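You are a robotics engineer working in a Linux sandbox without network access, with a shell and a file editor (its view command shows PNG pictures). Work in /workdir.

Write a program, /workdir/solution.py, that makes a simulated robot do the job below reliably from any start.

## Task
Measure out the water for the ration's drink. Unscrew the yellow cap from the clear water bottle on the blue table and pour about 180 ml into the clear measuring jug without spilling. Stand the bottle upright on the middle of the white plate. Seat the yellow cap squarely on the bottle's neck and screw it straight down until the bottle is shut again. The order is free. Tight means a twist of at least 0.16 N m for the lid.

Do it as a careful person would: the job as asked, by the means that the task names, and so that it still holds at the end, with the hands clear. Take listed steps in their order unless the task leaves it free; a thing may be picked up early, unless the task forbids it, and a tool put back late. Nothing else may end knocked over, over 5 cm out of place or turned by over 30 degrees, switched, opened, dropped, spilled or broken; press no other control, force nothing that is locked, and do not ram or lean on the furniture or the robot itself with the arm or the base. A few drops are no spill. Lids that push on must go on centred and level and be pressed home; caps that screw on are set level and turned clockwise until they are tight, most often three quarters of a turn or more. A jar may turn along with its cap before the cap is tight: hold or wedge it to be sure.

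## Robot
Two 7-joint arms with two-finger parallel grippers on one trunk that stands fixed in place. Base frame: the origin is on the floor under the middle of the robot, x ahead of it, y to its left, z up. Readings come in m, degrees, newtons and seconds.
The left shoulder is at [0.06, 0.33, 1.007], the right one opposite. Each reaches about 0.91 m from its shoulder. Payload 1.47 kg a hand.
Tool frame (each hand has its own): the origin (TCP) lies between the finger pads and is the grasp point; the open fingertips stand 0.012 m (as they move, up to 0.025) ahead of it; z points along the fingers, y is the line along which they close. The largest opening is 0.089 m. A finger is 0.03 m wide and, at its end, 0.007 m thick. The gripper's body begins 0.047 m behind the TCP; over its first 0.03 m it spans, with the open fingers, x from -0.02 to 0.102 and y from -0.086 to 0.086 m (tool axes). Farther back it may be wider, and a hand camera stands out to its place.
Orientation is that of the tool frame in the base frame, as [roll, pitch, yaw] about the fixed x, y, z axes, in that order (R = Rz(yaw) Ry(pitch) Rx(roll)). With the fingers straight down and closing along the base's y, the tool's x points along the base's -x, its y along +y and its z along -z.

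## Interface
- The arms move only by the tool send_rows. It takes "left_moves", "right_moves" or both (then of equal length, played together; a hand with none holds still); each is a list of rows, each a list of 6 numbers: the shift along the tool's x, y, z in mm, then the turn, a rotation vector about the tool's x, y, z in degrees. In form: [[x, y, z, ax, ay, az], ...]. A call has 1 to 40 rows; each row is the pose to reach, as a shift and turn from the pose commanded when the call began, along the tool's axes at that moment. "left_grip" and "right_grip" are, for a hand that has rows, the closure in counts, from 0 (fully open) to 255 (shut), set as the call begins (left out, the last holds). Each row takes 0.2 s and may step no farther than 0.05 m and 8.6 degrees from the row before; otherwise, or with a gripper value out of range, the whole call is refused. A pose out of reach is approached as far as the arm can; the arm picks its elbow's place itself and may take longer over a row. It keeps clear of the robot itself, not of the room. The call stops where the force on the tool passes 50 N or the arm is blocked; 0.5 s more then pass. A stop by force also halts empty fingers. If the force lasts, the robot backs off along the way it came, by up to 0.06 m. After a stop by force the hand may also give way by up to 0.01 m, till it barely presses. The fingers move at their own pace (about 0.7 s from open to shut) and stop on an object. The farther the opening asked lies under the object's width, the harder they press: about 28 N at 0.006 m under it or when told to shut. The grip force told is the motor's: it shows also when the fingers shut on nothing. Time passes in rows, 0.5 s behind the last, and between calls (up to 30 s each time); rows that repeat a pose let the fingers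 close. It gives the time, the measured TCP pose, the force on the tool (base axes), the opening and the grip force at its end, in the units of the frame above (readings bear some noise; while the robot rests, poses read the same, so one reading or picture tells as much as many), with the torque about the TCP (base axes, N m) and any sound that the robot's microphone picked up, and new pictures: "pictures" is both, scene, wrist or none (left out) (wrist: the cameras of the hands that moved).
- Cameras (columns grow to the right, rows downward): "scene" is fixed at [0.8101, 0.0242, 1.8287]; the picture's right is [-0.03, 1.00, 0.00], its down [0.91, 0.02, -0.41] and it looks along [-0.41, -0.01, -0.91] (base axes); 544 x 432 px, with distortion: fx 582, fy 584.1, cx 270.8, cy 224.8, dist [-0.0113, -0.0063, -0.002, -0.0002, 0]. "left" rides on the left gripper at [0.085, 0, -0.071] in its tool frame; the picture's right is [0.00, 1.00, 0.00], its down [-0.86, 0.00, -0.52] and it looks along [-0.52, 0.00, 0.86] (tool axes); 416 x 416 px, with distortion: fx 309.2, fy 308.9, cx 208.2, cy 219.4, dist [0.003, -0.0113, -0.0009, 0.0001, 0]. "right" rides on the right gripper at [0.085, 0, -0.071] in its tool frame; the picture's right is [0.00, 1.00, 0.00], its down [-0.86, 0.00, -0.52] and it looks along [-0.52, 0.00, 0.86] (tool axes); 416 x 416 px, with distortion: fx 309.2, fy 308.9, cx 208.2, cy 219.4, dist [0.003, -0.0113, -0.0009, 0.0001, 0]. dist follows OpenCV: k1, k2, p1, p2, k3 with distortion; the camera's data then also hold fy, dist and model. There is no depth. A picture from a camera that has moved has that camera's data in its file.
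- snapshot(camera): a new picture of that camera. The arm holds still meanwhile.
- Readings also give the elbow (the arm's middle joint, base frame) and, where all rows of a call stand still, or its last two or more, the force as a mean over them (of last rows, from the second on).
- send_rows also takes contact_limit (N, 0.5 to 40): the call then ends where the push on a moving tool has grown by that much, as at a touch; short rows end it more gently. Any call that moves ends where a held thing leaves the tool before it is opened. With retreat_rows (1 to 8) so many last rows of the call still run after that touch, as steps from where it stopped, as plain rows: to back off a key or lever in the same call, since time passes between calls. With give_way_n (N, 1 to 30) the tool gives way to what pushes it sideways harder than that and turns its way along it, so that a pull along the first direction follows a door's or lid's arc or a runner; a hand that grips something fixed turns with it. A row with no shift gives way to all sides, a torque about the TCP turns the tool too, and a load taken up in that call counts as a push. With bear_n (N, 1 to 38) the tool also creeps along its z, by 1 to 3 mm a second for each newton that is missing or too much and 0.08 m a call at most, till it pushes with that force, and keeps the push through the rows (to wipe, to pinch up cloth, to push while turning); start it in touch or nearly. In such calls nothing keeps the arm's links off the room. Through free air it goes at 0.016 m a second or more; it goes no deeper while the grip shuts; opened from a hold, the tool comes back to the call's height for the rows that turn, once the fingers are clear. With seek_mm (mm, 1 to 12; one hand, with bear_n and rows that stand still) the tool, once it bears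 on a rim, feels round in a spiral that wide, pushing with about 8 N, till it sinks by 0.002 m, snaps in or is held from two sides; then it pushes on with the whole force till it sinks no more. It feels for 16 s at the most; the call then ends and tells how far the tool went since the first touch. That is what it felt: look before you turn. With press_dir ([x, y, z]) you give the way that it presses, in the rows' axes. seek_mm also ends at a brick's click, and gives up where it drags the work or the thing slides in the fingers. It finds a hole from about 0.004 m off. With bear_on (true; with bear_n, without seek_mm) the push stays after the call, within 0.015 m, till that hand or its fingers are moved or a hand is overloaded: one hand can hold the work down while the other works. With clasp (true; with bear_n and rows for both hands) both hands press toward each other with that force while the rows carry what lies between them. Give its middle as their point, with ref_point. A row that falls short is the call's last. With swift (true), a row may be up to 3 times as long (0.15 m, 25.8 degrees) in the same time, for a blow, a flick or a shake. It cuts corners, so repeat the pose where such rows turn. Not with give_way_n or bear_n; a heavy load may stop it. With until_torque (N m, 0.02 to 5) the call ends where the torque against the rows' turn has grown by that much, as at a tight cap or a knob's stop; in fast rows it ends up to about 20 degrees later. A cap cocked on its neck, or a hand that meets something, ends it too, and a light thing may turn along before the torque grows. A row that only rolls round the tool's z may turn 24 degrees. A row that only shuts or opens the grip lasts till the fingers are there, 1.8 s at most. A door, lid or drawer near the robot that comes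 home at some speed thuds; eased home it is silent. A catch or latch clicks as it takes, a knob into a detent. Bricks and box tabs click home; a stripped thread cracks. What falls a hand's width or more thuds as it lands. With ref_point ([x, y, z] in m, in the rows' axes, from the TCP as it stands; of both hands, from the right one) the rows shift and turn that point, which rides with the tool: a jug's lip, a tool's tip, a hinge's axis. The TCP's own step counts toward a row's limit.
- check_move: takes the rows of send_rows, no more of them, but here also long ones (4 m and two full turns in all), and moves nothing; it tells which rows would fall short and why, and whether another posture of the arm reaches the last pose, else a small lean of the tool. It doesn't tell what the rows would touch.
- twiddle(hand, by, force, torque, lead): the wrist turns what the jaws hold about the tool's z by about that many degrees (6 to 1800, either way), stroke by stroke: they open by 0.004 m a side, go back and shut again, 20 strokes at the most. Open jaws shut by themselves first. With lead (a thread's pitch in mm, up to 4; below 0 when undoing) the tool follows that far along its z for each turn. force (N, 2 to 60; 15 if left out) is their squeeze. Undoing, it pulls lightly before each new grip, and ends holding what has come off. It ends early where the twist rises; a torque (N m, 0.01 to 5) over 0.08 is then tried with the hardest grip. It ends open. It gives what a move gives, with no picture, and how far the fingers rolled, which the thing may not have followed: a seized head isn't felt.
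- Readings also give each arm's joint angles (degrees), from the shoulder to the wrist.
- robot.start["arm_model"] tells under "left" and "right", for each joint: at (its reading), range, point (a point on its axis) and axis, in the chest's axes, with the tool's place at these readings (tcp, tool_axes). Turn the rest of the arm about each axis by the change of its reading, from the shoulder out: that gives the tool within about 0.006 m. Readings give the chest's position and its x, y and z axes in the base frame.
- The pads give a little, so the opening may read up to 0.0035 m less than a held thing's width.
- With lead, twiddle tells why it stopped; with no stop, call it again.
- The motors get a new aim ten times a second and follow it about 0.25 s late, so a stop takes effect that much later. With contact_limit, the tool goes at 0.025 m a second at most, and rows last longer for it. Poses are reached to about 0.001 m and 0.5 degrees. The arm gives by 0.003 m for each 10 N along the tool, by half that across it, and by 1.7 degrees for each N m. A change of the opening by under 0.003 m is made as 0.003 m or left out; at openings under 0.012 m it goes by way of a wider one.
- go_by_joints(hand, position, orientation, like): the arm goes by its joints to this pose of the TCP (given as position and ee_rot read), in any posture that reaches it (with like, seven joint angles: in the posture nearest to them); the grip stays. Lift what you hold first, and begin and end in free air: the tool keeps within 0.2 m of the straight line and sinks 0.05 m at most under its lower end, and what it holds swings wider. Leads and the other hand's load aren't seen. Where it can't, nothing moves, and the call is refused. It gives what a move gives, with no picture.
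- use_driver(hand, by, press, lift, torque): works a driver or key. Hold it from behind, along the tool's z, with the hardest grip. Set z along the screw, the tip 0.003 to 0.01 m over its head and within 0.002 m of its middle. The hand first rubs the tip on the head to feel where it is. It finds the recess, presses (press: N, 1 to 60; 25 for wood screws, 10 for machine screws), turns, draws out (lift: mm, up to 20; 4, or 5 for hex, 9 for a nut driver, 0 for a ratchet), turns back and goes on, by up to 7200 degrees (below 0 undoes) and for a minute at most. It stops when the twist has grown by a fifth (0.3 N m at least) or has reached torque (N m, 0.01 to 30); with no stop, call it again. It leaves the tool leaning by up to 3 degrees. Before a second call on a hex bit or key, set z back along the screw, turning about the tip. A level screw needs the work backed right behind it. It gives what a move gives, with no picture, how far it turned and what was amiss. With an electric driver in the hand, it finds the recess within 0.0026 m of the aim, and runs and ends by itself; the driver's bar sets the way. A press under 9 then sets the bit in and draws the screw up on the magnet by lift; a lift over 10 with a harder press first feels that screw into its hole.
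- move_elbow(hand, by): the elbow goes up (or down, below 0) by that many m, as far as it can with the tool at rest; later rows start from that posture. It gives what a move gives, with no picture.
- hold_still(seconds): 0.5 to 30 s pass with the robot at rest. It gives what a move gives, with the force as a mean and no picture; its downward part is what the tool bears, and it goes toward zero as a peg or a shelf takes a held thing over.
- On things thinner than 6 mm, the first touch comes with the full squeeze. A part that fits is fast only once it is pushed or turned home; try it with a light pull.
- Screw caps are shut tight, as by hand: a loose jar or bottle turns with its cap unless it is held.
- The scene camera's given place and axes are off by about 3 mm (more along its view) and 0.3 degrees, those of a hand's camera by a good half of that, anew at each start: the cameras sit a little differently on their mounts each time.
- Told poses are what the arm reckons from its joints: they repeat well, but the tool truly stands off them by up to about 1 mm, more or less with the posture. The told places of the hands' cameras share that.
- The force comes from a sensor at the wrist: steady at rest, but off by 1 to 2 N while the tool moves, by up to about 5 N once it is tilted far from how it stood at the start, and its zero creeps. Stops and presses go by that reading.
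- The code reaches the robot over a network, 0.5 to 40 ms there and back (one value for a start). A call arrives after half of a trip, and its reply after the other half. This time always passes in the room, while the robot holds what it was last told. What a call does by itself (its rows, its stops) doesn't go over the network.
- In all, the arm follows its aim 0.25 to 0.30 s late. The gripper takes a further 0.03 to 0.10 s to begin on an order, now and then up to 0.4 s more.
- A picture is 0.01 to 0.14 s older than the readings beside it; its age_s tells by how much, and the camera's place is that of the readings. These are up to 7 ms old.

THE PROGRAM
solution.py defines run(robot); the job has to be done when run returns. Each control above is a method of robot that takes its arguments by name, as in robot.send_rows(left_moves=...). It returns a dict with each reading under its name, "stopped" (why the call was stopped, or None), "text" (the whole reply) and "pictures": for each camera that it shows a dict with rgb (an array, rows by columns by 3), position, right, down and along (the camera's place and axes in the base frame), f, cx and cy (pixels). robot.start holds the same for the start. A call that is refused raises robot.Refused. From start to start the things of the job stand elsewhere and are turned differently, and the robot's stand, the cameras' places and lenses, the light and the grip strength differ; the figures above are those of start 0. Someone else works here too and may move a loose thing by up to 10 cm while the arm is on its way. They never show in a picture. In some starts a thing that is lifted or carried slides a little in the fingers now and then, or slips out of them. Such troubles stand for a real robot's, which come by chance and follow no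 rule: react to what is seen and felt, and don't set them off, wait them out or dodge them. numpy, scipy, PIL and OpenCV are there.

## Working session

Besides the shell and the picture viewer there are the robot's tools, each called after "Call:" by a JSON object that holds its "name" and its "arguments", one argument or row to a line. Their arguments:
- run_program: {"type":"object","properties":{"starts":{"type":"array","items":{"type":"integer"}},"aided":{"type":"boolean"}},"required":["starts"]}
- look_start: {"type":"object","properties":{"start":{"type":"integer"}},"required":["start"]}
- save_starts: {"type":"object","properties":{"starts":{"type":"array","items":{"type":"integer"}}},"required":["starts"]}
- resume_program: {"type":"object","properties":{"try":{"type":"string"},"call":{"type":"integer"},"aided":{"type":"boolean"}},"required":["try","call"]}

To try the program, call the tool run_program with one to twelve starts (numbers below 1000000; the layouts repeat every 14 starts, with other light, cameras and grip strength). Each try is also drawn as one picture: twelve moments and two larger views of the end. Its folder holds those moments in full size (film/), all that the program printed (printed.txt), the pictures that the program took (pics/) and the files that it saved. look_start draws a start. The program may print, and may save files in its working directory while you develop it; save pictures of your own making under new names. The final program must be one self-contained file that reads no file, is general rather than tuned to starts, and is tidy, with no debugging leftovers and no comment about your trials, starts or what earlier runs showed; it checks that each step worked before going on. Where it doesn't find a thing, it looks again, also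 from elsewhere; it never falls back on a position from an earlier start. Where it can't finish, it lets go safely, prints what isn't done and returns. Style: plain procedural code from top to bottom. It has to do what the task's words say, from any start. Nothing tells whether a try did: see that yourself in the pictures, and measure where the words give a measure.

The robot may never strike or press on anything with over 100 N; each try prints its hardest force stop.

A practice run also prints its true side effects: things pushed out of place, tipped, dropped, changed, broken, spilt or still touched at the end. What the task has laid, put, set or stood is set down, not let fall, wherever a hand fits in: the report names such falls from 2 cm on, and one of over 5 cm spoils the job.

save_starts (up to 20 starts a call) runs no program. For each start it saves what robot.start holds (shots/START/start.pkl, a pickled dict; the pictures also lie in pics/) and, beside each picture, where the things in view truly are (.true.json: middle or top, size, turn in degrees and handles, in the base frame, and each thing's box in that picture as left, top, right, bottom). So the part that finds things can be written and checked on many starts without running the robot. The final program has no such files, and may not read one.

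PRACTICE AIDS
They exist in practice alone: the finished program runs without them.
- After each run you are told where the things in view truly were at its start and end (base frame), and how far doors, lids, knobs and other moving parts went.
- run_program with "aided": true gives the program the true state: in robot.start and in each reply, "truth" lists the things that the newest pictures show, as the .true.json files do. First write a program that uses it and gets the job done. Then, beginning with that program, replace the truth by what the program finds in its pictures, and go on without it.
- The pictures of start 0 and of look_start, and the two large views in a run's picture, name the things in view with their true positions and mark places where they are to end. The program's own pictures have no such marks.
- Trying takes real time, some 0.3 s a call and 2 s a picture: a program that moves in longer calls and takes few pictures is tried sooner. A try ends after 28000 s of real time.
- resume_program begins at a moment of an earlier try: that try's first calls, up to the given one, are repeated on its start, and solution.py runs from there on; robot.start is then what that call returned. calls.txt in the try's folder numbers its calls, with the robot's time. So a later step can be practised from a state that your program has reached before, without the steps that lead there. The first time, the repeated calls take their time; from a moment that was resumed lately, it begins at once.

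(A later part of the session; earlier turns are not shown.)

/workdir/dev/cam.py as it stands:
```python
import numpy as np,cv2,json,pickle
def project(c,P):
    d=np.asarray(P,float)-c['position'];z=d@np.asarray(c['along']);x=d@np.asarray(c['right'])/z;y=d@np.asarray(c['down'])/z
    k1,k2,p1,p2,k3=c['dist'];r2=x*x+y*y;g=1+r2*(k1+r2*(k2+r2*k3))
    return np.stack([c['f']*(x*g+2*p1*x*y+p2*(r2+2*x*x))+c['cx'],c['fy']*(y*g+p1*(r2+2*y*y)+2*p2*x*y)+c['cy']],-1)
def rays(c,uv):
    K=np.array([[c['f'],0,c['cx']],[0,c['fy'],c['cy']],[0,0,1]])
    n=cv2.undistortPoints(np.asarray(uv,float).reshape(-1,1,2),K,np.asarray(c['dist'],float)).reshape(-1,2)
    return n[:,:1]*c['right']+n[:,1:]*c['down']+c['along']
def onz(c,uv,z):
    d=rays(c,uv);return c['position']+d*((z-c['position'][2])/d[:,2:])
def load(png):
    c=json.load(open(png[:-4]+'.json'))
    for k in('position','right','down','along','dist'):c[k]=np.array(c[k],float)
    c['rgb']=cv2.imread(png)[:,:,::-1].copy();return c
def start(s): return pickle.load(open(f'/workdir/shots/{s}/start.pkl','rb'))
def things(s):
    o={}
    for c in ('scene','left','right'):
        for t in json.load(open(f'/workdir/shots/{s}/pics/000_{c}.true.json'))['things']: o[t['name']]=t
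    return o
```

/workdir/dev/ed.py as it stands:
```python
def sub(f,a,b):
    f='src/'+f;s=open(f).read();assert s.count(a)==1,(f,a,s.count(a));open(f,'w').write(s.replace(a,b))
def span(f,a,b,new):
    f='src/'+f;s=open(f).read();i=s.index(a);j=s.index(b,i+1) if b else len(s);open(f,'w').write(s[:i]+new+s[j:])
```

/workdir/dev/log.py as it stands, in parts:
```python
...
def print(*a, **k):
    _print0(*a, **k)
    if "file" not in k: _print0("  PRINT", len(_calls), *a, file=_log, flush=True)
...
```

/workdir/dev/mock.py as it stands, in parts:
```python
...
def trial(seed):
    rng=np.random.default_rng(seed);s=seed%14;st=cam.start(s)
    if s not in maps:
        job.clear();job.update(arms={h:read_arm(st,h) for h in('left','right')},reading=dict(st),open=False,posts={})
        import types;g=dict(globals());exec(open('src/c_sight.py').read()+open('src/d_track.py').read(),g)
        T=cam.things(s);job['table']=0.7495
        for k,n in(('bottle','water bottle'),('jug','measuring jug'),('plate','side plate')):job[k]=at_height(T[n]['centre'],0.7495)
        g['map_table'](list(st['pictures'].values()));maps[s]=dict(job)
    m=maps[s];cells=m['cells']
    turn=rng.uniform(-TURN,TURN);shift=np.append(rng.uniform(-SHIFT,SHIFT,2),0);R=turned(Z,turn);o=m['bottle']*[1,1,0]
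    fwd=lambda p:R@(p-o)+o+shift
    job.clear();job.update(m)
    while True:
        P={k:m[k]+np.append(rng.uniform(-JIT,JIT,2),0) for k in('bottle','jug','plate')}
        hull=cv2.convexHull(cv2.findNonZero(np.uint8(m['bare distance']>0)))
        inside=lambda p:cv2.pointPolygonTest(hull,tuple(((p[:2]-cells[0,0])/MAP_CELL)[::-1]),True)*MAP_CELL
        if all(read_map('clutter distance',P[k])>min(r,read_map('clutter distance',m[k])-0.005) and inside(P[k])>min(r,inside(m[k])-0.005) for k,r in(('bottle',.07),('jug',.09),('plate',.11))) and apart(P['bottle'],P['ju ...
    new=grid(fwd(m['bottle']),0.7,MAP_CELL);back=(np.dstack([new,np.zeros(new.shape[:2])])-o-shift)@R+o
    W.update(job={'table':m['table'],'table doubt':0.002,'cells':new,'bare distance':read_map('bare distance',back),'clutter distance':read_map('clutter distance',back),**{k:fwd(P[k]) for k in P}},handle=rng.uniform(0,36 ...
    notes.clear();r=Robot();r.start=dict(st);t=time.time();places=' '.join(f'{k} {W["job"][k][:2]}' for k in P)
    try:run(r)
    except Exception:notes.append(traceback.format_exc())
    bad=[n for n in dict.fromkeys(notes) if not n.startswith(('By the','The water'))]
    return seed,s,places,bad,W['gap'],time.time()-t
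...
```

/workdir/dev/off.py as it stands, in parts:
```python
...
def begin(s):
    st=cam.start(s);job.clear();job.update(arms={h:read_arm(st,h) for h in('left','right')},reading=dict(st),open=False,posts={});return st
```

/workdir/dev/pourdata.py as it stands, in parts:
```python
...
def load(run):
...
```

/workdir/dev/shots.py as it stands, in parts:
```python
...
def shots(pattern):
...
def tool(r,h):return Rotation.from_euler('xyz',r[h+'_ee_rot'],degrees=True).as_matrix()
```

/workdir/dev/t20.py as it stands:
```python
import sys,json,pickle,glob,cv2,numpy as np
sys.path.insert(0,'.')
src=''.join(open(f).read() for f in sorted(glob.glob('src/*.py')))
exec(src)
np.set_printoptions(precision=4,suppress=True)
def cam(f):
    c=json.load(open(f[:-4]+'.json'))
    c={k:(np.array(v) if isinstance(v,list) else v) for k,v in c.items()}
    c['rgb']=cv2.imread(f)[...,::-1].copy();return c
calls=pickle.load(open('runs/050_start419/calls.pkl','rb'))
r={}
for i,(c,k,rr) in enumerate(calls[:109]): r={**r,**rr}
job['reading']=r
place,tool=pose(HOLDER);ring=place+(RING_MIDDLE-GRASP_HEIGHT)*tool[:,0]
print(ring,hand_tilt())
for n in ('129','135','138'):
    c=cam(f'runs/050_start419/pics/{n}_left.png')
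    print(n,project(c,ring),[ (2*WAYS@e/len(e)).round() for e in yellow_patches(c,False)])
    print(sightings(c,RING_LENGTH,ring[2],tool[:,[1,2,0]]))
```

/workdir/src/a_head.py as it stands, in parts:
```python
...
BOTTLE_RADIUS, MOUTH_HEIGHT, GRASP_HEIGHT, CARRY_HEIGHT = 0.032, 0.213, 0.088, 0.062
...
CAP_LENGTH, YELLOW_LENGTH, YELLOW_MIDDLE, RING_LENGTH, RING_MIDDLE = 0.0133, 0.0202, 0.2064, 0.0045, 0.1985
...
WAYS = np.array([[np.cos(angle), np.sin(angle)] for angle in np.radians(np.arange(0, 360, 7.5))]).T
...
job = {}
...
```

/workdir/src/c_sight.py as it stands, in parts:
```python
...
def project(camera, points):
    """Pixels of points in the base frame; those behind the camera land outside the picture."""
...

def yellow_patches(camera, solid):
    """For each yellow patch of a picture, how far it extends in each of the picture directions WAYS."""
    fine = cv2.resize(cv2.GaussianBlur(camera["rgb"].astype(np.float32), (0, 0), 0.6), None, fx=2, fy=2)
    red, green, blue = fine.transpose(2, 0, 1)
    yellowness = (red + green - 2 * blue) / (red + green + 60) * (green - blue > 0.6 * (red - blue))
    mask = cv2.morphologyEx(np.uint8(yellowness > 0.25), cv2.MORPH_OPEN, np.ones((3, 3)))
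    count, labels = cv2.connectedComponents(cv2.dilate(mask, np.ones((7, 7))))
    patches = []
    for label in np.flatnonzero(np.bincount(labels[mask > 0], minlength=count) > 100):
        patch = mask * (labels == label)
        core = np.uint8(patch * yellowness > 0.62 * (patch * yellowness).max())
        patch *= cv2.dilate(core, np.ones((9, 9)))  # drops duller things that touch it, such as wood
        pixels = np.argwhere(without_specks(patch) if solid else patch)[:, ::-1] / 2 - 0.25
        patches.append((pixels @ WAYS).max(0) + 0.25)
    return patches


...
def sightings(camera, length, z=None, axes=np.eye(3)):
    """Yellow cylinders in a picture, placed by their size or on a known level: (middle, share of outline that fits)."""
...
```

```bash
cd /workdir; cat >> dev/t20.py <<'EOF'
c=cam('runs/050_start419/pics/129_left.png')
fine = cv2.resize(cv2.GaussianBlur(c["rgb"].astype(np.float32), (0, 0), 0.6), None, fx=2, fy=2)
red, green, blue = fine.transpose(2, 0, 1)
y0=(red + green - 2 * blue) / (red + green + 60); ratio=(green - blue)/np.maximum(1,red - blue)
sl=np.s_[300:352:2,320:356:2]
np.set_printoptions(linewidth=220)
print((100*y0[sl]).astype(int)); print((100*ratio[sl]*(y0[sl]>0.2)).astype(int))
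mask = cv2.morphologyEx(np.uint8(y0*(ratio>0.6) > 0.25), cv2.MORPH_OPEN, np.ones((3, 3)))
print(mask[290:360,310:366].sum())
print('cap',fine[586,404],y0[586,404],ratio[586,404])
EOF
python3 dev/t20.py
```

```text
[0.5758 0.0675 0.9649] 80.9
129 [185.6558 158.1057] [array([202., 293.])]
[(array([ 1.431 , -0.116 ,  0.9649]), np.float64(0.07692307692307693))]
135 [190.1994 176.9803] [array([202., 294.])]
[]
138 [195.6372 166.463 ] [array([202., 293.])]
[]
[[ -5  -5  -6  -7  -8  -7  -6  -4  -2  -1   0   0   0  -1  -2  -2  -2  -2]
 [ -5  -5  -5  -6  -8  -8  -8  -6  -4  -2  -1   0  -1  -1  -2  -1  -2  -2]
 [ -6  -5  -5  -6  -7  -8  -8  -8  -6  -4  -2  -1   0   0  -1  -1  -2  -2]
 [ -7  -7  -6  -6  -7  -8  -8  -8  -6  -5  -3  -1   0   1   0   0  -2  -2]
 [ -8  -8  -7  -7  -7  -8  -7  -6  -5  -3  -2   1   4   7   6   3   0  -2]
 [ -8  -8  -8  -8  -8  -8  -6  -3   0   1   3   8  15  19  17  11   5   0]
 [ -8  -8  -8  -8  -8  -7  -4   0   5   9  13  20  28  32  30  21  10   2]
 [ -7  -8  -7  -8  -7  -6  -1   5  12  17  22  30  38  42  39  28  13   3]
 [ -8  -7  -7  -7  -6  -3   2  10  17  21  27  36  44  48  43  29  12   3]
 [ -9  -8  -8  -7  -5   0   7  14  20  23  30  40  48  50  42  25  10   2]
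 [ -9  -8  -7  -5  -1   4  11  18  21  26  34  44  51  48  38  22   8   1]
 [ -8  -8  -6  -2   1   8  16  20  23  29  39  48  50  43  31  16   4   0]
 [ -8  -7  -4   0   4  11  19  22  26  33  43  48  45  35  22   9   1  -2]
 [ -8  -7  -3   2   8  15  21  24  29  36  43  45  37  25  12   2  -1  -3]
 [ -8  -6  -1   6  13  19  21  25  32  37  40  38  28  14   3  -2  -4  -5]
 [ -7  -4   2  10  17  21  25  31  37  39  37  31  18   5  -2  -5  -6  -6]
 [ -6  -1   5  13  19  24  30  38  42  41  35  23   9   0  -5  -6  -7  -7]
 [ -4   1   8  15  21  28  36  43  45  40  30  16   4  -2  -6  -7  -7  -8]
 [ -2   4  11  18  25  35  43  47  45  36  22   9   0  -4  -6  -6  -7  -8]
 [ -1   6  14  22  31  41  48  48  42  29  14   3  -2  -4  -5  -6  -6  -6]
 [ -1   7  19  30  38  46  50  47  37  21   7  -1  -4  -5  -5  -5  -4  -5]
 [ -2  10  28  39  45  51  51  44  30  13   1  -4  -6  -6  -6  -5  -5  -6]
 [ -1  15  35  45  50  52  48  37  21   7  -1  -5  -6  -7  -7  -7  -7  -8]
 [  0  15  32  42  47  47  41  28  12   3  -1  -4  -6  -7  -8  -9  -9 -10]
 [ -2   9  23  33  37  35  27  14   5   1  -1  -2  -4  -6  -8  -9 -10 -10]
 [ -6   1  11  19  20  16   8   1  -1  -1  -1  -2  -3  -5  -8  -9 -10 -10]]
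[[ 0  0  0  0  0  0  0  0  0  0  0  0  0  0  0  0  0  0]
 [ 0  0  0  0  0  0  0  0  0  0  0  0  0  0  0  0  0  0]
 [ 0  0  0  0  0  0  0  0  0  0  0  0  0  0  0  0  0  0]
 [ 0  0  0  0  0  0  0  0  0  0  0  0  0  0  0  0  0  0]
 [ 0  0  0  0  0  0  0  0  0  0  0  0  0  0  0  0  0  0]
 [ 0  0  0  0  0  0  0  0  0  0  0  0  0  0  0  0  0  0]
 [ 0  0  0  0  0  0  0  0  0  0  0 43 49 52 52 47  0  0]
 [ 0  0  0  0  0  0  0  0  0  0 45 51 54 56 55 50  0  0]
 [ 0  0  0  0  0  0  0  0  0 44 49 54 57 58 56 50  0  0]
 [ 0  0  0  0  0  0  0  0 41 45 51 56 59 59 55 47  0  0]
 [ 0  0  0  0  0  0  0  0 41 46 53 59 60 59 54 44  0  0]
 [ 0  0  0  0  0  0  0 36 40 48 55 59 60 57 51  0  0  0]
 [ 0  0  0  0  0  0  0 36 43 51 57 59 58 54 45  0  0  0]
 [ 0  0  0  0  0  0 36 40 47 54 57 58 56 49  0  0  0  0]
 [ 0  0  0  0  0  0 38 45 52 55 57 56 51  0  0  0  0  0]
 [ 0  0  0  0  0 38 43 51 56 57 56 52  0  0  0  0  0  0]
 [ 0  0  0  0  0 41 50 56 59 58 55 47  0  0  0  0  0  0]
 [ 0  0  0  0 37 46 55 59 60 58 53  0  0  0  0  0  0  0]
 [ 0  0  0  0 46 54 59 61 60 56 46  0  0  0  0  0  0  0]
 [ 0  0  0 45 53 59 62 62 60 53  0  0  0  0  0  0  0  0]
 [ 0  0  0 52 58 61 63 62 57 44  0  0  0  0  0  0  0  0]
 [ 0  0 51 58 61 63 63 59 52  0  0  0  0  0  0  0  0  0]
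 [ 0  0 57 61 63 63 62 56 44  0  0  0  0  0  0  0  0  0]
 [ 0  0 58 62 63 63 60 51  0  0  0  0  0  0  0  0  0  0]
 [ 0  0 52 58 59 59 53  0  0  0  0  0  0  0  0  0  0  0]
 [ 0  0  0  0 48  0  0  0  0  0  0  0  0  0  0  0  0  0]]
82
cap [117.2989  81.7352  22.8223] 0.5921593 0.6235713
```

```bash
cd /workdir; ls dev; ls shots | wc -l; ls shots/200 shots/200/pics; python3 - <<'EOF'
import json
print(json.load(open('/workdir/shots/200/pics/000_left.true.json')) if __import__('os').path.exists('/workdir/shots/200/pics/000_left.true.json') else '')
EOF
```

```text
base.py
build.sh
cam.py
drag.py
e1.py
e2.py
e3.py
e4.py
e5.py
ed.py
exp.py
fault.py
final_v1.py
ikcheck.py
kin.py
log.py
m_left0.png
m_left1.png
m_right0.png
m_right1.png
m_scene0.png
m_scene1.png
mask.py
mock.py
mont.py
off.py
peek.py
plan.py
plan2.py
plan_test.py
plate_rows.npy
pour_probe.py
pourdata.py
short.py
shots.py
showpour.py
spill.sh
spilltest.py
src_bak1
src_bak2
src_bak3
t1.py
t10.py
t11.py
t12.py
t13.py
t14.py
t15.py
t16.py
t17.py
t18.py
t19.py
t2.py
t20.py
t21.py
t22.py
t23.py
t24.py
t25.py
t26.py
t27.py
t28.py
t29.py
t3.py
t30.pkl
t30.py
t31.py
t4.py
t5.py
t6.py
t7.py
t8.py
t9.py
tile.py
v.png
100
shots/200:
pics
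start.pkl

shots/200/pics:
000_left.json
000_left.png
000_left.true.json
000_right.json
000_right.png
000_right.true.json
000_scene.json
000_scene.png
000_scene.true.json
{'time_s': 0.0, 'things': [{'name': 'water bottle', 'centre': [0.59, 0.045, 0.856], 'size': [0.064, 0.064, 0.213], 'yaw': -149.0, 'tilt': 0, 'foot_top_z': [0.75, 0.963], 'box': [113, 215, 166, 313]}, {'name': 'measuring jug', 'centre': [0.434, 0.315, 0.822], 'size': [0.173, 0.12, 0.145], 'yaw': -11.0, 'tilt': 0, 'foot_top_z': [0.75, 0.895], 'handles': [[0.513, 0.299, 0.83]], 'box': [279, 107, 397, 235]}, {'name': 'side plate', 'centre': [0.735, -0.231, 0.76], 'size': [0.2, 0.197, 0.02], 'yaw': -131.0, 'tilt': 0, 'foot_top_z': [0.75, 0.77], 'box': [-13, 254, 60, 325]}, {'name': 'lid', 'centre': [0.59, 0.045, 0.96], 'size': [0.032, 0.032, 0.013], 'yaw': -149.0, 'tilt': 0, 'foot_top_z': [0.953, 0.966], 'box': [110, 304, 137, 328]}]}
```

```bash
cd /workdir; for f in dev/t2[1-9].py dev/t3[01].py dev/shots.py dev/base.py; do echo "== $f"; head -c 500 $f; echo; done; ls runs | wc -l
```

```text
== dev/t21.py
exec(open('dev/off.py').read())
from shots import *
begin(0);job['table']=0.7495
for s in shots(sys.argv[1]):
    r=s['reading']
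    if s['name']!='right' or 'left_opening' not in r or not 0.028<r['left_opening']<0.034 or 'water bottle' not in s['truth']:continue
    b=s['truth']['water bottle'];c=cam.load(s['file'])
    mid=np.array([*b['centre'][:2],b['foot_top_z'][0]+RING_MIDDLE])
    print(s['file'],[((1000*(m-mid)).round(1)[:2],round(float(q),2)) for m,q in sightings(c,RING_LENGTH,mid[2]) i
== dev/t22.py
exec(open('dev/off.py').read())
from shots import *
last=None
for s in shots(sys.argv[1]):
    r=s['reading']
    if 'left_opening' not in r or not 0.028<r['left_opening']<0.034 or 'lid' not in s['truth']:continue
    t=s['truth']['lid'];R=tool(r,'left');d=R.T@(np.array(t['centre'])-r['left_position'])
    if s['run']!=last:print('\n',s['run'],end=' ');last=s['run']
    print(s['call'],s['name'][0],(1000*d).round().astype(int),round(t['tilt']-np.degrees(np.arccos(-R[2,2]))),end=' | ')
print(t)

== dev/t23.py
exec(open('dev/off.py').read())
st=begin(10)
cams=[cam.load(f) for f in sorted(glob.glob('runs/027_start10/pics/*.png'))[:5]]
print(spot_everything(cams))
c=pickle.load(open('runs/027_start10/calls.pkl','rb'))
job['reading'].update(c[165][2]);job['posts'].pop('bottle');job['bottle']=np.array([0.574,0.088,0.75]);job['table']=0.7495
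print(c[166][1],c[166][2]['left_joint angles'])
job["robot"]=type("R",(),dict(Refused=KeyError))
def call(control,**k):
    print(control,{a:np.round(b,3) for a,b in k
== dev/t24.py
exec(open('dev/off.py').read())
from shots import *
begin(0);job['table']=0.7495
out={}
for s in shots(sys.argv[1]):
    if 'lid' not in s['truth'] or 'water bottle' not in s['truth']:continue
    b=s['truth']['water bottle'];l=s['truth']['lid']
    if apart(b['centre'],l['centre'])>0.003 or b['tilt']>2 or l['foot_top_z'][1]-b['foot_top_z'][0]>0.222:continue
    c=cam.load(s['file']);mid=np.array([*b['centre'][:2],b['foot_top_z'][0]+YELLOW_MIDDLE])
    f=[(q,m-mid) for m,q in sightings(c,YELLOW_
== dev/t25.py
exec(open('dev/off.py').read())
begin(0)
for f in ['046','049','056','059']:
    c=cam.load(f'runs/029_start19/pics/{f}_left.png');mid=np.array([0.574,-0.009,0.75+YELLOW_MIDDLE])
    print(f,[[((1000*(m-mid)).round(1),round(float(q),2)) for m,q in sightings(c,YELLOW_LENGTH,z) if apart(m,mid)<0.05] for z in (mid[2]-0.003,mid[2],mid[2]+0.003,None)])

== dev/t26.py
exec(open('dev/off.py').read())
import json,os
rows=[]
for d in sorted(glob.glob('shots/*'),key=lambda s:int(s.split('/')[1])):
  for cn in('scene','left','right'):
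    f=f'{d}/pics/000_{cn}.png';c=cam.load(f);T={t['name']:t for t in json.load(open(f[:-4]+'.true.json'))['things']}
    rgb=cv2.GaussianBlur(c['rgb'].astype(np.float32),(0,0),0.6);R,G,B=rgb.transpose(2,0,1)
    sat=(R+G-2*B)/(R+G+60);hue=(G-B)/np.maximum(R-B,1);o=[]
    for n in('lid','pouch stand'):
        if n not in T or 'box' n
== dev/t27.py
exec(open('dev/off.py').read())
from shots import *
begin(0);job['table']=0.7495
out={}
for s in shots(sys.argv[1]):
    if 'water bottle' not in s['truth']:continue
    r=s['reading'];b=s['truth']['water bottle'];l=s['known'].get('lid');c=cam.load(s['file'])
    opened='left_opening' in r and 0.028<r['left_opening']<0.034
    foot=np.array([*b['centre'][:2],b['foot_top_z'][0]])
    if b['tilt']>60:
        R=tool(r,'right');p=np.array(r['right_position']);nom=p+(RING_MIDDLE-GRASP_HEIGHT)*R[:,0]
== dev/t28.py
exec(open('dev/off.py').read())
from shots import *
begin(0);job['table']=0.7495
rows=[]
for s in shots(sys.argv[1]):
    if 'side plate' not in s['truth']:continue
    t=s['truth']['side plate'];c=cam.load(s['file']);mid=np.array([*t['centre'][:2],0.7495+PLATE_HEIGHT])
    px=project(c,mid)
    if not(40<px[0]<c['rgb'].shape[1]-40 and 40<px[1]<c['rgb'].shape[0]-40):continue
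    q,f=spot_plate(c,mid,0.06)
    if q<0.6:continue
    d=c['position']-mid;h=d[:2]/np.linalg.norm(d[:2]);e=(f-mid)[:2]
 
== dev/t29.py
exec(open('dev/off.py').read())
import os
errs=[]
for s in sorted(int(d) for d in os.listdir('shots')):
    if len(sys.argv)>1 and str(s) not in sys.argv[1:]:continue
    st=begin(s);T=cam.things(s);cams=list(st['pictures'].values())
    ok=spot_everything(cams)
    tr={'bottle':T['water bottle']['centre'],'plate':T['side plate']['centre'],'jug':np.array(T['measuring jug']['centre'])-0.0135*heading(T['measuring jug']['yaw'])} if all(k in T for k in('water bottle','side plate','measuring jug')) e
== dev/t30.py
exec(open('dev/off.py').read())
import glob,pickle
out=[]
for run in sorted(glob.glob('runs/0[23][0-9]_*')):
    try: calls=pickle.load(open(run+'/calls.pkl','rb'))
    except Exception: continue
    snaps=[(i,r) for i,(c,k,r) in enumerate(calls) if c=='snapshot' and k['camera']=='left']
    pics=[p for p in sorted(glob.glob(run+'/pics/*_left.png')) if '000_' not in p]
    if len(pics)<len(snaps): continue
    last=None;rows=[]
    for (i,r),p in zip(snaps,pics):
        rd={}
        for c,k,x 
== dev/t31.py
exec(open('dev/off.py').read())
files=[]
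for run in sys.argv[1:]:
    calls=pickle.load(open(run+'/calls.pkl','rb'))
    snaps=[(i,r) for i,(c,k,r) in enumerate(calls) if c=='snapshot' and k['camera']=='left']
    pics=[p for p in sorted(glob.glob(run+'/pics/*_left.png')) if '000_' not in p]
    for (i,r),p in zip(snaps,pics):
        rd={}
        for c,k,x in calls[:i+1]: rd.update(x)
        if not (rd.get('left_finger_force',0)>10 and 0.028<rd['left_opening']<0.034):continue
        t=[t for
== dev/shots.py
import pickle,glob,numpy as np,cam,warnings,os
from scipy.spatial.transform import Rotation
def shots(pattern):
    for run in sorted(glob.glob(pattern)):
        if not os.path.exists(f'{run}/calls.pkl'):continue
        calls=pickle.load(open(f'{run}/calls.pkl','rb'));files=[f for f in sorted(glob.glob(f'{run}/pics/*.png')) if not os.path.basename(f).startswith('000')]
        reading={};k=0;known={}
        for i,(c,a,r) in enumerate(calls):
            reading={**reading,**r}
            if 
== dev/base.py
import warnings,pickle
warnings.filterwarnings('ignore')
S={}
def pose(h):
    r=S['last'];return np.array(r[h+'_position']),Rot.from_euler('xyz',r[h+'_ee_rot'],degrees=True).as_matrix()
def note(tag,r,hands=('right','left'),full=False):
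    S['last']=r
    if full: print(tag,'\n',r['text']);return r
    print(f"{tag} t={r['time_s']} stop={r['stopped']}")
    for h in hands: print('   ',h,r[h+'_position'],r[h+'_ee_rot'],'F',r.get(h+'_mean force',r[h+'_contact_force']),'M',r[h+'_moment'],r[h+'_op
147
```

```bash
cd /workdir; cat > dev/hue.py <<'EOF'
import sys,json,pickle,glob,cv2,numpy as np
rows=[]
for d in sorted(glob.glob('shots/*'),key=lambda s:int(s[6:])):
    for n in ('scene','left','right'):
        im=cv2.imread(f'{d}/pics/000_{n}.png')[...,::-1].astype(np.float32)
        t=[t for t in json.load(open(f'{d}/pics/000_{n}.true.json'))['things'] if t['name']=='lid']
        if not t: continue
        l,tp,r,b=t[0]['box']
        if l<0 or tp<0 or r>=im.shape[1] or b>=im.shape[0]: continue
        f=cv2.GaussianBlur(im,(0,0),0.6)
        R,G,B=f[tp:b+1,l:r+1].reshape(-1,3).T
        y=(R+G-2*B)/(R+G+60); m=y>0.6*y.max()
        if y.max()<0.3: continue
        ratio=np.median(((G-B)/(R-B))[m])
        # white estimates
        p=f.reshape(-1,3); sat=(p.max(1)-p.min(1))/(p.max(1)+1); v=p.mean(1)
        ok=(p.max(1)<250)
        w1=p[ok&(v>=np.percentile(v[ok],97))]; w1=np.median(w1/w1.mean(1,keepdims=True),0)
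        w2=p.mean(0);w2/=w2.mean()
        sel=ok&(sat<0.25)&(v>25); w3=np.median(p[sel]/v[sel,None],0)
        out=[]
        for w in (w1,w2,w3):
            r_,g_,b_=R/w[0],G/w[1],B/w[2]
            out.append(np.median(((g_-b_)/(r_-b_))[m]))
        rows.append((int(d[6:]),n,y.max(),ratio,*out))
for n in ('scene','left','right'):
    a=np.array([r[2:] for r in rows if r[1]==n]);print(n,len(a))
    for k,name in enumerate(('y','raw','white','grey','lowsat')): print('  ',name,np.percentile(a[:,k],[0,2,10,50,90,100]).round(2),a[:,k].std().round(3))
print([(r[0],r[1],round(float(r[3]),2)) for r in sorted(rows,key=lambda r:r[3])[:12]])
EOF
python3 dev/hue.py
```

```text
Traceback (most recent call last):
  File "/workdir/dev/hue.py", line 8, in <module>
    l,tp,r,b=t[0]['box']
             ~~~~^^^^^^^
KeyError: 'box'
```

```bash
cd /workdir; sed -i "s/if t\['name'\]=='lid'\]/if t['name']=='lid' and 'box' in t]/" dev/hue.py; python3 dev/hue.py; cat dev/t26.py; cat dev/t27.py; cat dev/t29.py; cat dev/off.py; cat dev/shots.py; cat dev/t24.py
```

```text
scene 95
   y [0.56 0.61 0.64 0.67 0.71 0.72] 0.027
   raw [0.6  0.68 0.71 0.74 0.78 0.85] 0.033
   white [0.69 0.7  0.73 0.75 0.77 0.81] 0.017
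   grey [0.72 0.72 0.74 0.77 0.8  0.82] 0.022
   lowsat [0.72 0.72 0.73 0.74 0.76 0.81] 0.016
left 74
   y [0.37 0.59 0.67 0.69 0.71 0.72] 0.043
   raw [0.69 0.7  0.71 0.75 0.78 0.83] 0.03
   white [0.69 0.73 0.74 0.76 0.78 0.84] 0.021
   grey [0.73 0.75 0.76 0.78 0.8  0.86] 0.019
   lowsat [0.68 0.69 0.72 0.73 0.75 0.8 ] 0.018
right 80
   y [0.56 0.61 0.66 0.68 0.71 0.72] 0.025
   raw [0.68 0.68 0.71 0.75 0.79 0.95] 0.037
   white [0.71 0.72 0.74 0.76 0.78 0.92] 0.025
   grey [0.76 0.76 0.77 0.78 0.81 0.93] 0.024
   lowsat [0.68 0.7  0.73 0.75 0.78 0.92] 0.03
[(15, 'scene', 0.6), (267, 'scene', 0.66), (265, 'right', 0.68), (15, 'right', 0.68), (5, 'right', 0.68), (271, 'scene', 0.68), (249, 'scene', 0.69), (239, 'right', 0.69), (13, 'right', 0.69), (240, 'scene', 0.69), (8, 'scene', 0.69), (214, 'left', 0.69)]
exec(open('dev/off.py').read())
import json,os
rows=[]
for d in sorted(glob.glob('shots/*'),key=lambda s:int(s.split('/')[1])):
  for cn in('scene','left','right'):
    f=f'{d}/pics/000_{cn}.png';c=cam.load(f);T={t['name']:t for t in json.load(open(f[:-4]+'.true.json'))['things']}
    rgb=cv2.GaussianBlur(c['rgb'].astype(np.float32),(0,0),0.6);R,G,B=rgb.transpose(2,0,1)
    sat=(R+G-2*B)/(R+G+60);hue=(G-B)/np.maximum(R-B,1);o=[]
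    for n in('lid','pouch stand'):
        if n not in T or 'box' not in T[n]:o+=[np.nan]*4;continue
        k=[k for k in T[n] if 'box' in k][0];l,t,r,b=map(int,T[n][k]);s=sat[max(t,0):b,max(l,0):r];h=hue[max(t,0):b,max(l,0):r];m=s>0.25
        if n=='pouch stand' and 'box' in T.get('lid',{}):
            L=T['lid'][k]
            if L[2]>l-3 and L[0]<r+3 and L[3]>t-3 and L[1]<b+3:m[:]=0
        if m.sum()<30:o+=[np.nan]*4;continue
        o+=[*np.percentile(s[m],[50,90]),*np.percentile(h[m],[10,50] if n=='lid' else [50,95])]
    rows.append(o)
rows=np.array(rows);print(len(rows))
for i,n in enumerate('cap sat50,cap sat90,cap hue10,cap hue50,wood sat50,wood sat90,wood hue50,wood hue95'.split(',')):print(n,np.nanpercentile(rows[:,i],[0,5,50,95,100]))
print('hue gap',np.nanpercentile(rows[:,3]-rows[:,7],[0,5,50,100]),'sat ratio',np.nanpercentile(rows[:,5]/rows[:,1],[0,50,95,100]))
c=cam.load('runs/029_start17/pics/120_right.png');rgb=cv2.GaussianBlur(c['rgb'].astype(np.float32),(0,0),0.6);R,G,B=rgb.transpose(2,0,1)
sat=(R+G-2*B)/(R+G+60);hue=(G-B)/np.maximum(R-B,1)
for n,sl in(('ring',np.s_[204:212,180:230]),('wood',np.s_[168:190,275:305]),('streak',np.s_[145:149,170:190])):print(n,np.percentile(sat[sl],[10,50,90]),np.percentile(hue[sl],[10,50,90]))
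exec(open('dev/off.py').read())
from shots import *
begin(0);job['table']=0.7495
out={}
for s in shots(sys.argv[1]):
    if 'water bottle' not in s['truth']:continue
    r=s['reading'];b=s['truth']['water bottle'];l=s['known'].get('lid');c=cam.load(s['file'])
    opened='left_opening' in r and 0.028<r['left_opening']<0.034
    foot=np.array([*b['centre'][:2],b['foot_top_z'][0]])
    if b['tilt']>60:
        R=tool(r,'right');p=np.array(r['right_position']);nom=p+(RING_MIDDLE-GRASP_HEIGHT)*R[:,0];mid=np.array(b['centre'])+(RING_MIDDLE-0.1065)*R[:,0]
        kind='tilted';f=sightings(c,RING_LENGTH,nom[2],R[:,[1,2,0]])
    elif b['tilt']>2 or foot[2]>0.76:continue
    elif opened:
        if s['name']=='scene':continue
        mid=foot+RING_MIDDLE*Z;above=c['position'][2]>mid[2]+0.12;kind='ring above' if above else 'ring side';f=sightings(c,RING_LENGTH,mid[2] if above else None)
    else:
        mid=foot+YELLOW_MIDDLE*Z;kind='cap '+s['name'];f=sightings(c,YELLOW_LENGTH)
    d=np.linalg.norm(mid-c['position']);px=project(c,mid)
    if not(20<px[0]<396 and 20<px[1]<396):continue
    f=[(np.linalg.norm(m-mid),q,m-mid) for m,q in f if np.linalg.norm(m-mid)<0.1]
    key=(kind,0 if d<0.11 else 1 if d<0.25 else 2)
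    if f:
        _,q,e=min(f,key=lambda x:x[0]-0.01*x[1]);out.setdefault(key,[]).append([q,1000*np.linalg.norm(e),1000*e@(mid-c['position'])/d,sum(x[1]>0.75 for x in f if x[2] is not e)])
        if (q<0.75 or np.linalg.norm(e)>0.008) and key[1]<2:print(kind,s['file'],round(q,2),(1000*e).round(),round(d,2))
    else:out.setdefault(key,[]).append([0,np.nan,np.nan,0])
for k,v in sorted(out.items()):v=np.array(v);print(k,len(v),'missed',(v[:,0]==0).sum(),'false',v[:,3].sum(),'share',np.percentile(v[v[:,0]>0,0],[0,10,50]),'err',np.nanpercentile(v[:,1],[50,90,100]).round(1),'bias',np.nanmedian(v[:,2]).round(1))
exec(open('dev/off.py').read())
import os
errs=[]
for s in sorted(int(d) for d in os.listdir('shots')):
    if len(sys.argv)>1 and str(s) not in sys.argv[1:]:continue
    st=begin(s);T=cam.things(s);cams=list(st['pictures'].values())
    ok=spot_everything(cams)
    tr={'bottle':T['water bottle']['centre'],'plate':T['side plate']['centre'],'jug':np.array(T['measuring jug']['centre'])-0.0135*heading(T['measuring jug']['yaw'])} if all(k in T for k in('water bottle','side plate','measuring jug')) else None
    if not ok or tr is None:
        print(s,s%14,'found' if ok else 'NOT FOUND',[k for k in('bottle','plate','jug') if k in job],list(T),[(n,len(neck_estimates(c))) for n,c in st['pictures'].items()]);continue
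    e=[1000*apart(job[k],tr[k]) for k in('bottle','jug','plate')]+[1000*(job['table']-0.7495),1000*job['table doubt']];errs.append(e)
    if max(np.abs(e))>13:print(s,s%14,np.round(e))
print(np.percentile(np.abs(errs),[50,90,100],axis=0))
import sys,time,glob,pickle;sys.path.insert(0,'dev')
import cam,tile
exec(''.join(open(f).read() for f in sorted(glob.glob('src/[a-y]_*.py'))))
np.set_printoptions(precision=3,suppress=True,linewidth=200)
def setq(h,q):
    p,R,_,_=chain(h,q);job['reading'][h+'_joint angles']=list(q);job['reading'][h+'_position']=list(p[0])
    with warnings.catch_warnings():
        warnings.simplefilter('ignore');job['reading'][h+'_ee_rot']=list(Rotation.from_matrix(R[0]).as_euler('xyz',degrees=True))
def begin(s):
    st=cam.start(s);job.clear();job.update(arms={h:read_arm(st,h) for h in('left','right')},reading=dict(st),open=False,posts={});return st
import pickle,glob,numpy as np,cam,warnings,os
from scipy.spatial.transform import Rotation
def shots(pattern):
    for run in sorted(glob.glob(pattern)):
        if not os.path.exists(f'{run}/calls.pkl'):continue
        calls=pickle.load(open(f'{run}/calls.pkl','rb'));files=[f for f in sorted(glob.glob(f'{run}/pics/*.png')) if not os.path.basename(f).startswith('000')]
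        reading={};k=0;known={}
        for i,(c,a,r) in enumerate(calls):
            reading={**reading,**r}
            if c=='snapshot':
                f=files[k];k+=1;assert a['camera'] in f,(run,f,a)
                seen={t['name']:t for t in r.get('truth') or []};known={**known,**seen}
                yield dict(run=run,file=f,call=i+1,name=a['camera'],reading=reading,truth=seen,known=known)
def tool(r,h):return Rotation.from_euler('xyz',r[h+'_ee_rot'],degrees=True).as_matrix()
exec(open('dev/off.py').read())
from shots import *
begin(0);job['table']=0.7495
out={}
for s in shots(sys.argv[1]):
    if 'lid' not in s['truth'] or 'water bottle' not in s['truth']:continue
    b=s['truth']['water bottle'];l=s['truth']['lid']
    if apart(b['centre'],l['centre'])>0.003 or b['tilt']>2 or l['foot_top_z'][1]-b['foot_top_z'][0]>0.222:continue
    c=cam.load(s['file']);mid=np.array([*b['centre'][:2],b['foot_top_z'][0]+YELLOW_MIDDLE])
    f=[(q,m-mid) for m,q in sightings(c,YELLOW_LENGTH) if np.linalg.norm(m-mid)<0.1]
    d=np.linalg.norm(mid-c['position'])
    if f:
        q,e=max(f,key=lambda x:x[0]);out.setdefault((s['name'],d<0.22),[]).append([q,1000*np.linalg.norm(e),1000*e@(mid-c['position'])/d])
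        if q<0.8:print(s['file'],round(q,2),(1000*e).round(),round(d,2))
for k,v in out.items():v=np.array(v);print(k,len(v),'share',np.percentile(v[:,0],[0,10,50]),'err',np.percentile(v[:,1],[50,90,100]),'bias',np.median(v[:,2]))/workdir/dev/hue.py:14: RuntimeWarning: divide by zero encountered in divide
  ratio=np.median(((G-B)/(R-B))[m])
```

```bash
cd /workdir; cat > dev/hue2.py <<'EOF'
exec(open('dev/off.py').read())
from shots import *
import inspect
begin(0);job['table']=0.7495
mode=sys.argv[2]
_yp=yellow_patches
def cast(rgb):
    p=rgb[::3,::3].reshape(-1,3).astype(float);v=p.mean(1);ok=p.max(1)<250
    if mode=='raw':return np.ones(3)
    if mode=='white':
        s=ok&(v>=np.percentile(v[ok],97))
    elif mode=='lowsat':
        s=ok&(np.ptp(p,axis=1)<0.25*p.max(1))&(v>25)
    elif mode=='lowsat2':
        s=ok&(np.ptp(p,axis=1)<0.25*p.max(1))&(v>25)&(p[:,2]<p[:,0]*1.1)
    elif mode=='palewhite':
        s=ok&(np.ptp(p,axis=1)<0.25*p.max(1));s&=v>=np.percentile(v[s],90)
    return np.median(p[s]/v[s,None],0)
def yellow_patches(camera,solid):
    return _yp({**camera,'rgb':camera['rgb']/cast(camera['rgb'])},solid)
out={}
for s in shots(sys.argv[1]):
    if 'water bottle' not in s['truth']:continue
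    r=s['reading'];b=s['truth']['water bottle'];l=s['known'].get('lid');c=cam.load(s['file'])
    opened='left_opening' in r and 0.028<r['left_opening']<0.034
    foot=np.array([*b['centre'][:2],b['foot_top_z'][0]])
    if b['tilt']>60:
        if s['name']!='left':continue
        R=tool(r,'right');p=np.array(r['right_position']);nom=p+(RING_MIDDLE-GRASP_HEIGHT)*R[:,0];mid=np.array(b['centre'])+(RING_MIDDLE-0.1065)*R[:,0]
        kind='tilted';f=sightings(c,RING_LENGTH,nom[2],R[:,[1,2,0]])
    elif b['tilt']>2 or foot[2]>0.76:continue
    elif opened:
        if s['name']=='scene':continue
        mid=foot+RING_MIDDLE*Z;above=c['position'][2]>mid[2]+0.12;kind='ring above' if above else 'ring side';f=sightings(c,RING_LENGTH,mid[2] if above else None)
    else:
        mid=foot+YELLOW_MIDDLE*Z;kind='cap '+s['name'];f=sightings(c,YELLOW_LENGTH)
    d=np.linalg.norm(mid-c['position']);px=project(c,mid)
    if not(20<px[0]<396 and 20<px[1]<396):continue
    false=sum(q>0.75 and np.linalg.norm(m-mid)>0.1 and np.linalg.norm(np.cross(m-c['position'],mid-c['position']))/np.linalg.norm(m-c['position'])>0.03 for m,q in f)
    f=[(np.linalg.norm(m-mid),q,m-mid) for m,q in f if np.linalg.norm(m-mid)<0.1]
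    key=(kind,0 if d<0.11 else 1 if d<0.25 else 2)
    if f:
        _,q,e=min(f,key=lambda x:x[0]-0.01*x[1]);out.setdefault(key,[]).append([q,1000*np.linalg.norm(e),1000*e@(mid-c['position'])/d,false])
    else:out.setdefault(key,[]).append([0,np.nan,np.nan,false])
print(mode)
for k,v in sorted(out.items()):v=np.array(v);print(' ',k,len(v),'missed',(v[:,0]==0).sum(),'poor',(v[:,0]<0.75).sum(),'false',v[:,3].sum(),'err',np.nanpercentile(v[:,1],[50,90,100]).round(1),'bias',np.nanmedian(v[:,2]).round(1))
EOF
nproc; for m in raw white lowsat palewhite; do (OMP_NUM_THREADS=1 timeout 560 python3 dev/hue2.py 'runs/0[345][0-9]_*' $m > dev/hue_$m.txt 2>&1 &) ; done; sleep 200; cat dev/hue_*.txt
```

```text
2
```

```bash
cd /workdir; for i in $(seq 1 40); do if pgrep -f hue2.py >/dev/null; then sleep 10; else break; fi; done; cat dev/hue_*.txt
```

```text
lowsat
  ('cap left', 1) 148 missed 0 poor 0 false 1.0 err [3.1 6.4 8.2] bias 0.2
  ('cap left', 2) 129 missed 18 poor 28 false 7.0 err [13.1 25.2 98. ] bias -5.2
  ('cap right', 0) 111 missed 0 poor 2 false 2.0 err [ 2.5  4.8 13.9] bias 0.9
  ('cap right', 1) 308 missed 0 poor 2 false 32.0 err [ 3.   6.4 13.7] bias -1.6
  ('cap right', 2) 207 missed 9 poor 21 false 5.0 err [ 5.6 14.  71.3] bias -1.7
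  ('cap scene', 2) 114 missed 19 poor 20 false 0.0 err [19.3 45.3 97.3] bias -2.9
  ('ring above', 1) 155 missed 0 poor 0 false 3.0 err [1.7 3.3 4.5] bias 0.1
  ('ring above', 2) 53 missed 24 poor 26 false 11.0 err [ 2.6  4.7 17.5] bias -0.3
  ('ring side', 0) 76 missed 0 poor 0 false 68.0 err [2.5 5.1 6.9] bias -1.6
  ('ring side', 1) 76 missed 0 poor 0 false 91.0 err [3.3 7.  8.5] bias -2.8
  ('tilted', 2) 147 missed 7 poor 11 false 27.0 err [ 3.   7.  21.2] bias 0.1
palewhite
  ('cap left', 1) 148 missed 0 poor 0 false 0.0 err [3.7 7.4 9.8] bias 2.6
  ('cap left', 2) 129 missed 19 poor 28 false 2.0 err [ 7.1 46.8 73.4] bias -2.4
  ('cap right', 0) 111 missed 0 poor 2 false 1.0 err [ 2.5  4.9 13.9] bias 1.1
  ('cap right', 1) 308 missed 0 poor 2 false 17.0 err [ 2.9  5.2 13.8] bias -0.6
  ('cap right', 2) 207 missed 9 poor 20 false 4.0 err [ 5.  13.4 36.6] bias -0.3
  ('cap scene', 2) 114 missed 19 poor 20 false 0.0 err [19.5 59.9 95.1] bias -13.9
  ('ring above', 1) 155 missed 0 poor 0 false 0.0 err [1.7 3.4 4.5] bias 0.2
  ('ring above', 2) 53 missed 26 poor 28 false 11.0 err [2.6 4.9 8.3] bias -0.1
  ('ring side', 0) 76 missed 0 poor 0 false 49.0 err [2.6 4.9 6.6] bias -1.3
  ('ring side', 1) 76 missed 0 poor 0 false 63.0 err [3.1 6.4 7.8] bias -2.5
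  ('tilted', 2) 147 missed 6 poor 12 false 27.0 err [ 2.9  7.7 15.9] bias 0.1
raw
  ('cap left', 1) 148 missed 0 poor 1 false 0.0 err [ 4.1  8.5 12.4] bias 3.2
  ('cap left', 2) 129 missed 20 poor 28 false 2.0 err [10.5 31.2 69.1] bias 0.6
  ('cap right', 0) 111 missed 0 poor 2 false 0.0 err [ 2.5  4.9 14. ] bias 1.1
  ('cap right', 1) 308 missed 0 poor 2 false 16.0 err [ 3.   5.4 13.9] bias -1.0
  ('cap right', 2) 207 missed 9 poor 21 false 1.0 err [ 4.7 13.2 54. ] bias 0.4
  ('cap scene', 2) 114 missed 19 poor 20 false 0.0 err [20.6 49.3 91.4] bias -5.8
  ('ring above', 1) 155 missed 0 poor 5 false 1.0 err [1.7 3.3 5.9] bias 0.3
  ('ring above', 2) 53 missed 29 poor 30 false 9.0 err [3.1 5.3 5.9] bias -0.2
  ('ring side', 0) 76 missed 0 poor 0 false 46.0 err [2.4 4.9 6.6] bias -1.2
  ('ring side', 1) 76 missed 0 poor 0 false 66.0 err [2.9 6.1 7.7] bias -2.2
  ('tilted', 2) 147 missed 12 poor 20 false 24.0 err [ 2.9  6.8 32.6] bias 0.1
white
  ('cap left', 1) 148 missed 0 poor 0 false 0.0 err [3.8 7.2 9.9] bias 2.7
  ('cap left', 2) 129 missed 19 poor 29 false 2.0 err [ 9.4 29.5 62. ] bias 1.0
  ('cap right', 0) 111 missed 0 poor 2 false 2.0 err [ 2.6  4.9 14. ] bias 1.2
  ('cap right', 1) 308 missed 0 poor 2 false 20.0 err [ 2.9  5.3 14. ] bias -0.5
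  ('cap right', 2) 207 missed 9 poor 20 false 2.0 err [ 4.7 11.7 46.5] bias 0.9
  ('cap scene', 2) 114 missed 20 poor 21 false 0.0 err [19.9 56.5 89.4] bias -12.9
  ('ring above', 1) 155 missed 0 poor 0 false 0.0 err [1.7 3.3 4.5] bias 0.2
  ('ring above', 2) 53 missed 29 poor 31 false 8.0 err [2.8 4.8 5.8] bias 1.1
  ('ring side', 0) 76 missed 0 poor 0 false 44.0 err [2.5 4.8 6.8] bias -1.4
  ('ring side', 1) 76 missed 0 poor 0 false 66.0 err [3.  6.1 8. ] bias -2.4
  ('tilted', 2) 147 missed 6 poor 13 false 26.0 err [ 2.9  7.7 18.1] bias 0.2
```

```bash
cd /workdir; cp -r src dev/src_bak4; python3 - <<'EOF'
exec(open('dev/ed.py').read())
sub('c_sight.py','''def yellow_patches(camera, solid):
    """For each yellow patch of a picture, how far it extends in each of the picture directions WAYS."""
    fine = cv2.resize(cv2.GaussianBlur(camera["rgb"].astype(np.float32), (0, 0), 0.6), None, fx=2, fy=2)
''','''def without_cast(rgb):
    """A picture with its colour cast taken out, as judged by the brightest of its pale parts."""
    rgb = rgb.astype(np.float32)
    pale = rgb[(rgb.max(-1) < 250) & (rgb.min(-1) > 0.7 * rgb.max(-1))]
    if not len(pale):
        return rgb
    white = pale[pale.sum(1) >= np.percentile(pale.sum(1), 96)]
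    return rgb / np.median(white / white.mean(1, keepdims=True), 0)


def yellow_patches(camera, solid):
    """For each yellow patch of a picture, how far it extends in each of the picture directions WAYS."""
    fine = cv2.resize(cv2.GaussianBlur(without_cast(camera["rgb"]), (0, 0), 0.6), None, fx=2, fy=2)
''')
EOF
(OMP_NUM_THREADS=1 timeout 560 python3 dev/hue2.py 'runs/0[345][0-9]_*' raw > dev/hue_new.txt 2>&1 &); OMP_NUM_THREADS=1 timeout 560 python3 dev/t29.py > dev/t29_new.txt 2>&1; cat dev/hue_new.txt dev/t29_new.txt
```

```text
4 4 NOT FOUND [] ['water bottle', 'measuring jug', 'side plate', 'lid'] [('scene', 1), ('right', 0), ('left', 1)]
6 6 NOT FOUND [] ['water bottle', 'measuring jug', 'side plate', 'lid'] [('scene', 1), ('right', 1), ('left', 0)]
13 13 NOT FOUND ['bottle', 'plate'] ['water bottle', 'measuring jug', 'side plate', 'lid'] [('scene', 1), ('right', 1), ('left', 1)]
15 1 NOT FOUND [] ['water bottle', 'measuring jug', 'side plate', 'lid'] [('scene', 0), ('right', 1), ('left', 0)]
206 10 [ 9.  5. 14. -8.  7.]
207 11 NOT FOUND [] ['water bottle', 'measuring jug', 'side plate', 'lid'] [('scene', 1), ('right', 1), ('left', 0)]
211 1 NOT FOUND [] ['water bottle', 'measuring jug', 'side plate', 'lid', 'dial'] [('scene', 1), ('right', 0), ('left', 0)]
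216 6 NOT FOUND [] ['water bottle', 'measuring jug', 'side plate', 'lid'] [('scene', 1), ('right', 1), ('left', 0)]
217 7 NOT FOUND [] ['water bottle', 'measuring jug', 'side plate', 'lid'] [('scene', 1), ('right', 0), ('left', 0)]
222 12 NOT FOUND [] ['water bottle', 'measuring jug', 'side plate', 'lid'] [('scene', 1), ('right', 0), ('left', 0)]
228 4 NOT FOUND [] ['water bottle', 'measuring jug', 'side plate', 'lid', 'dial'] [('scene', 1), ('right', 0), ('left', 0)]
235 11 NOT FOUND [] ['water bottle', 'measuring jug', 'side plate', 'lid'] [('scene', 1), ('right', 0), ('left', 0)]
250 12 NOT FOUND [] ['water bottle', 'measuring jug', 'side plate', 'lid'] [('scene', 1), ('right', 0), ('left', 0)]
251 13 NOT FOUND ['bottle', 'plate'] ['water bottle', 'measuring jug', 'side plate', 'lid'] [('scene', 1), ('right', 1), ('left', 1)]
253 1 NOT FOUND [] ['water bottle', 'measuring jug', 'side plate', 'lid'] [('scene', 0), ('right', 0), ('left', 1)]
258 6 NOT FOUND [] ['water bottle', 'measuring jug', 'side plate', 'lid'] [('scene', 1), ('right', 1), ('left', 0)]
261 9 NOT FOUND [] ['water bottle', 'measuring jug', 'side plate', 'lid'] [('scene', 1), ('right', 0), ('left', 0)]
265 13 NOT FOUND ['bottle', 'plate'] ['water bottle', 'measuring jug', 'side plate', 'lid'] [('scene', 1), ('right', 1), ('left', 1)]
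267 1 NOT FOUND [] ['water bottle', 'measuring jug', 'side plate', 'lid', 'dial'] [('scene', 1), ('right', 0), ('left', 0)]
272 6 NOT FOUND [] ['water bottle', 'measuring jug', 'side plate', 'lid', 'dial', 'kitchen timer'] [('scene', 1), ('right', 1), ('left', 0)]
275 9 NOT FOUND [] ['water bottle', 'measuring jug', 'side plate', 'lid'] [('scene', 1), ('right', 0), ('left', 1)]
278 12 NOT FOUND [] ['water bottle', 'measuring jug', 'side plate', 'lid'] [('scene', 1), ('right', 0), ('left', 0)]
[[ 2.466  2.922  2.994  1.741  5.665]
 [ 5.238  7.407  5.981  4.779  7.971]
 [ 8.698 12.308 13.558  9.286  8.776]]
```

```bash
cd /workdir; mkdir -p /tmp/old; sed 's#src/\[a-y\]#dev/src_bak4/[a-y]#' dev/off.py > dev/off_old.py; sed 's#dev/off.py#dev/off_old.py#' dev/t29.py > dev/t29_old.py; OMP_NUM_THREADS=1 timeout 560 python3 dev/t29_old.py | cut -c1-60; cat dev/hue_new.txt
```

```text
4 4 NOT FOUND [] ['water bottle', 'measuring jug', 'side pla
6 6 NOT FOUND [] ['water bottle', 'measuring jug', 'side pla
13 13 NOT FOUND ['bottle', 'plate'] ['water bottle', 'measur
15 1 NOT FOUND [] ['water bottle', 'measuring jug', 'side pl
206 10 [ 9.  5. 14. -8.  7.]
207 11 NOT FOUND [] ['water bottle', 'measuring jug', 'side 
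211 1 NOT FOUND [] ['water bottle', 'measuring jug', 'side p
216 6 NOT FOUND [] ['water bottle', 'measuring jug', 'side p
217 7 NOT FOUND [] ['water bottle', 'measuring jug', 'side p
222 12 NOT FOUND [] ['water bottle', 'measuring jug', 'side 
228 4 NOT FOUND [] ['water bottle', 'measuring jug', 'side p
235 11 NOT FOUND [] ['water bottle', 'measuring jug', 'side 
250 12 NOT FOUND [] ['water bottle', 'measuring jug', 'side 
251 13 NOT FOUND ['bottle', 'plate'] ['water bottle', 'measu
253 1 NOT FOUND [] ['water bottle', 'measuring jug', 'side p
258 6 NOT FOUND [] ['water bottle', 'measuring jug', 'side p
261 9 NOT FOUND [] ['water bottle', 'measuring jug', 'side p
265 13 NOT FOUND ['bottle', 'plate'] ['water bottle', 'measu
267 1 NOT FOUND [] ['water bottle', 'measuring jug', 'side p
272 6 NOT FOUND [] ['water bottle', 'measuring jug', 'side p
275 9 NOT FOUND [] ['water bottle', 'measuring jug', 'side p
278 12 NOT FOUND [] ['water bottle', 'measuring jug', 'side 
[[ 2.526  3.048  2.828  1.893  5.676]
 [ 5.085  7.372  6.199  4.996  7.992]
 [ 8.569 12.316 13.565  9.854  8.781]]
raw
  ('cap left', 1) 148 missed 0 poor 0 false 0.0 err [ 3.7  7.3 10.1] bias 2.7
  ('cap left', 2) 129 missed 19 poor 29 false 2.0 err [ 8.4 28.7 62. ] bias 0.5
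  ('cap right', 0) 111 missed 0 poor 2 false 0.0 err [ 2.5  4.9 14. ] bias 1.2
  ('cap right', 1) 308 missed 0 poor 2 false 21.0 err [ 2.9  5.3 14. ] bias -0.3
  ('cap right', 2) 207 missed 9 poor 20 false 2.0 err [ 4.8 11.8 38.9] bias 0.9
  ('cap scene', 2) 114 missed 20 poor 21 false 0.0 err [18.9 53.2 89.4] bias -11.8
  ('ring above', 1) 155 missed 0 poor 0 false 0.0 err [1.7 3.4 4.5] bias 0.2
  ('ring above', 2) 53 missed 28 poor 30 false 9.0 err [2.8 4.7 5.7] bias 0.9
  ('ring side', 0) 76 missed 0 poor 0 false 46.0 err [2.5 4.8 6.8] bias -1.4
  ('ring side', 1) 76 missed 0 poor 0 false 67.0 err [2.9 6.1 8. ] bias -2.3
  ('tilted', 2) 147 missed 6 poor 13 false 26.0 err [ 2.9  7.7 18.1] bias 0.2
```

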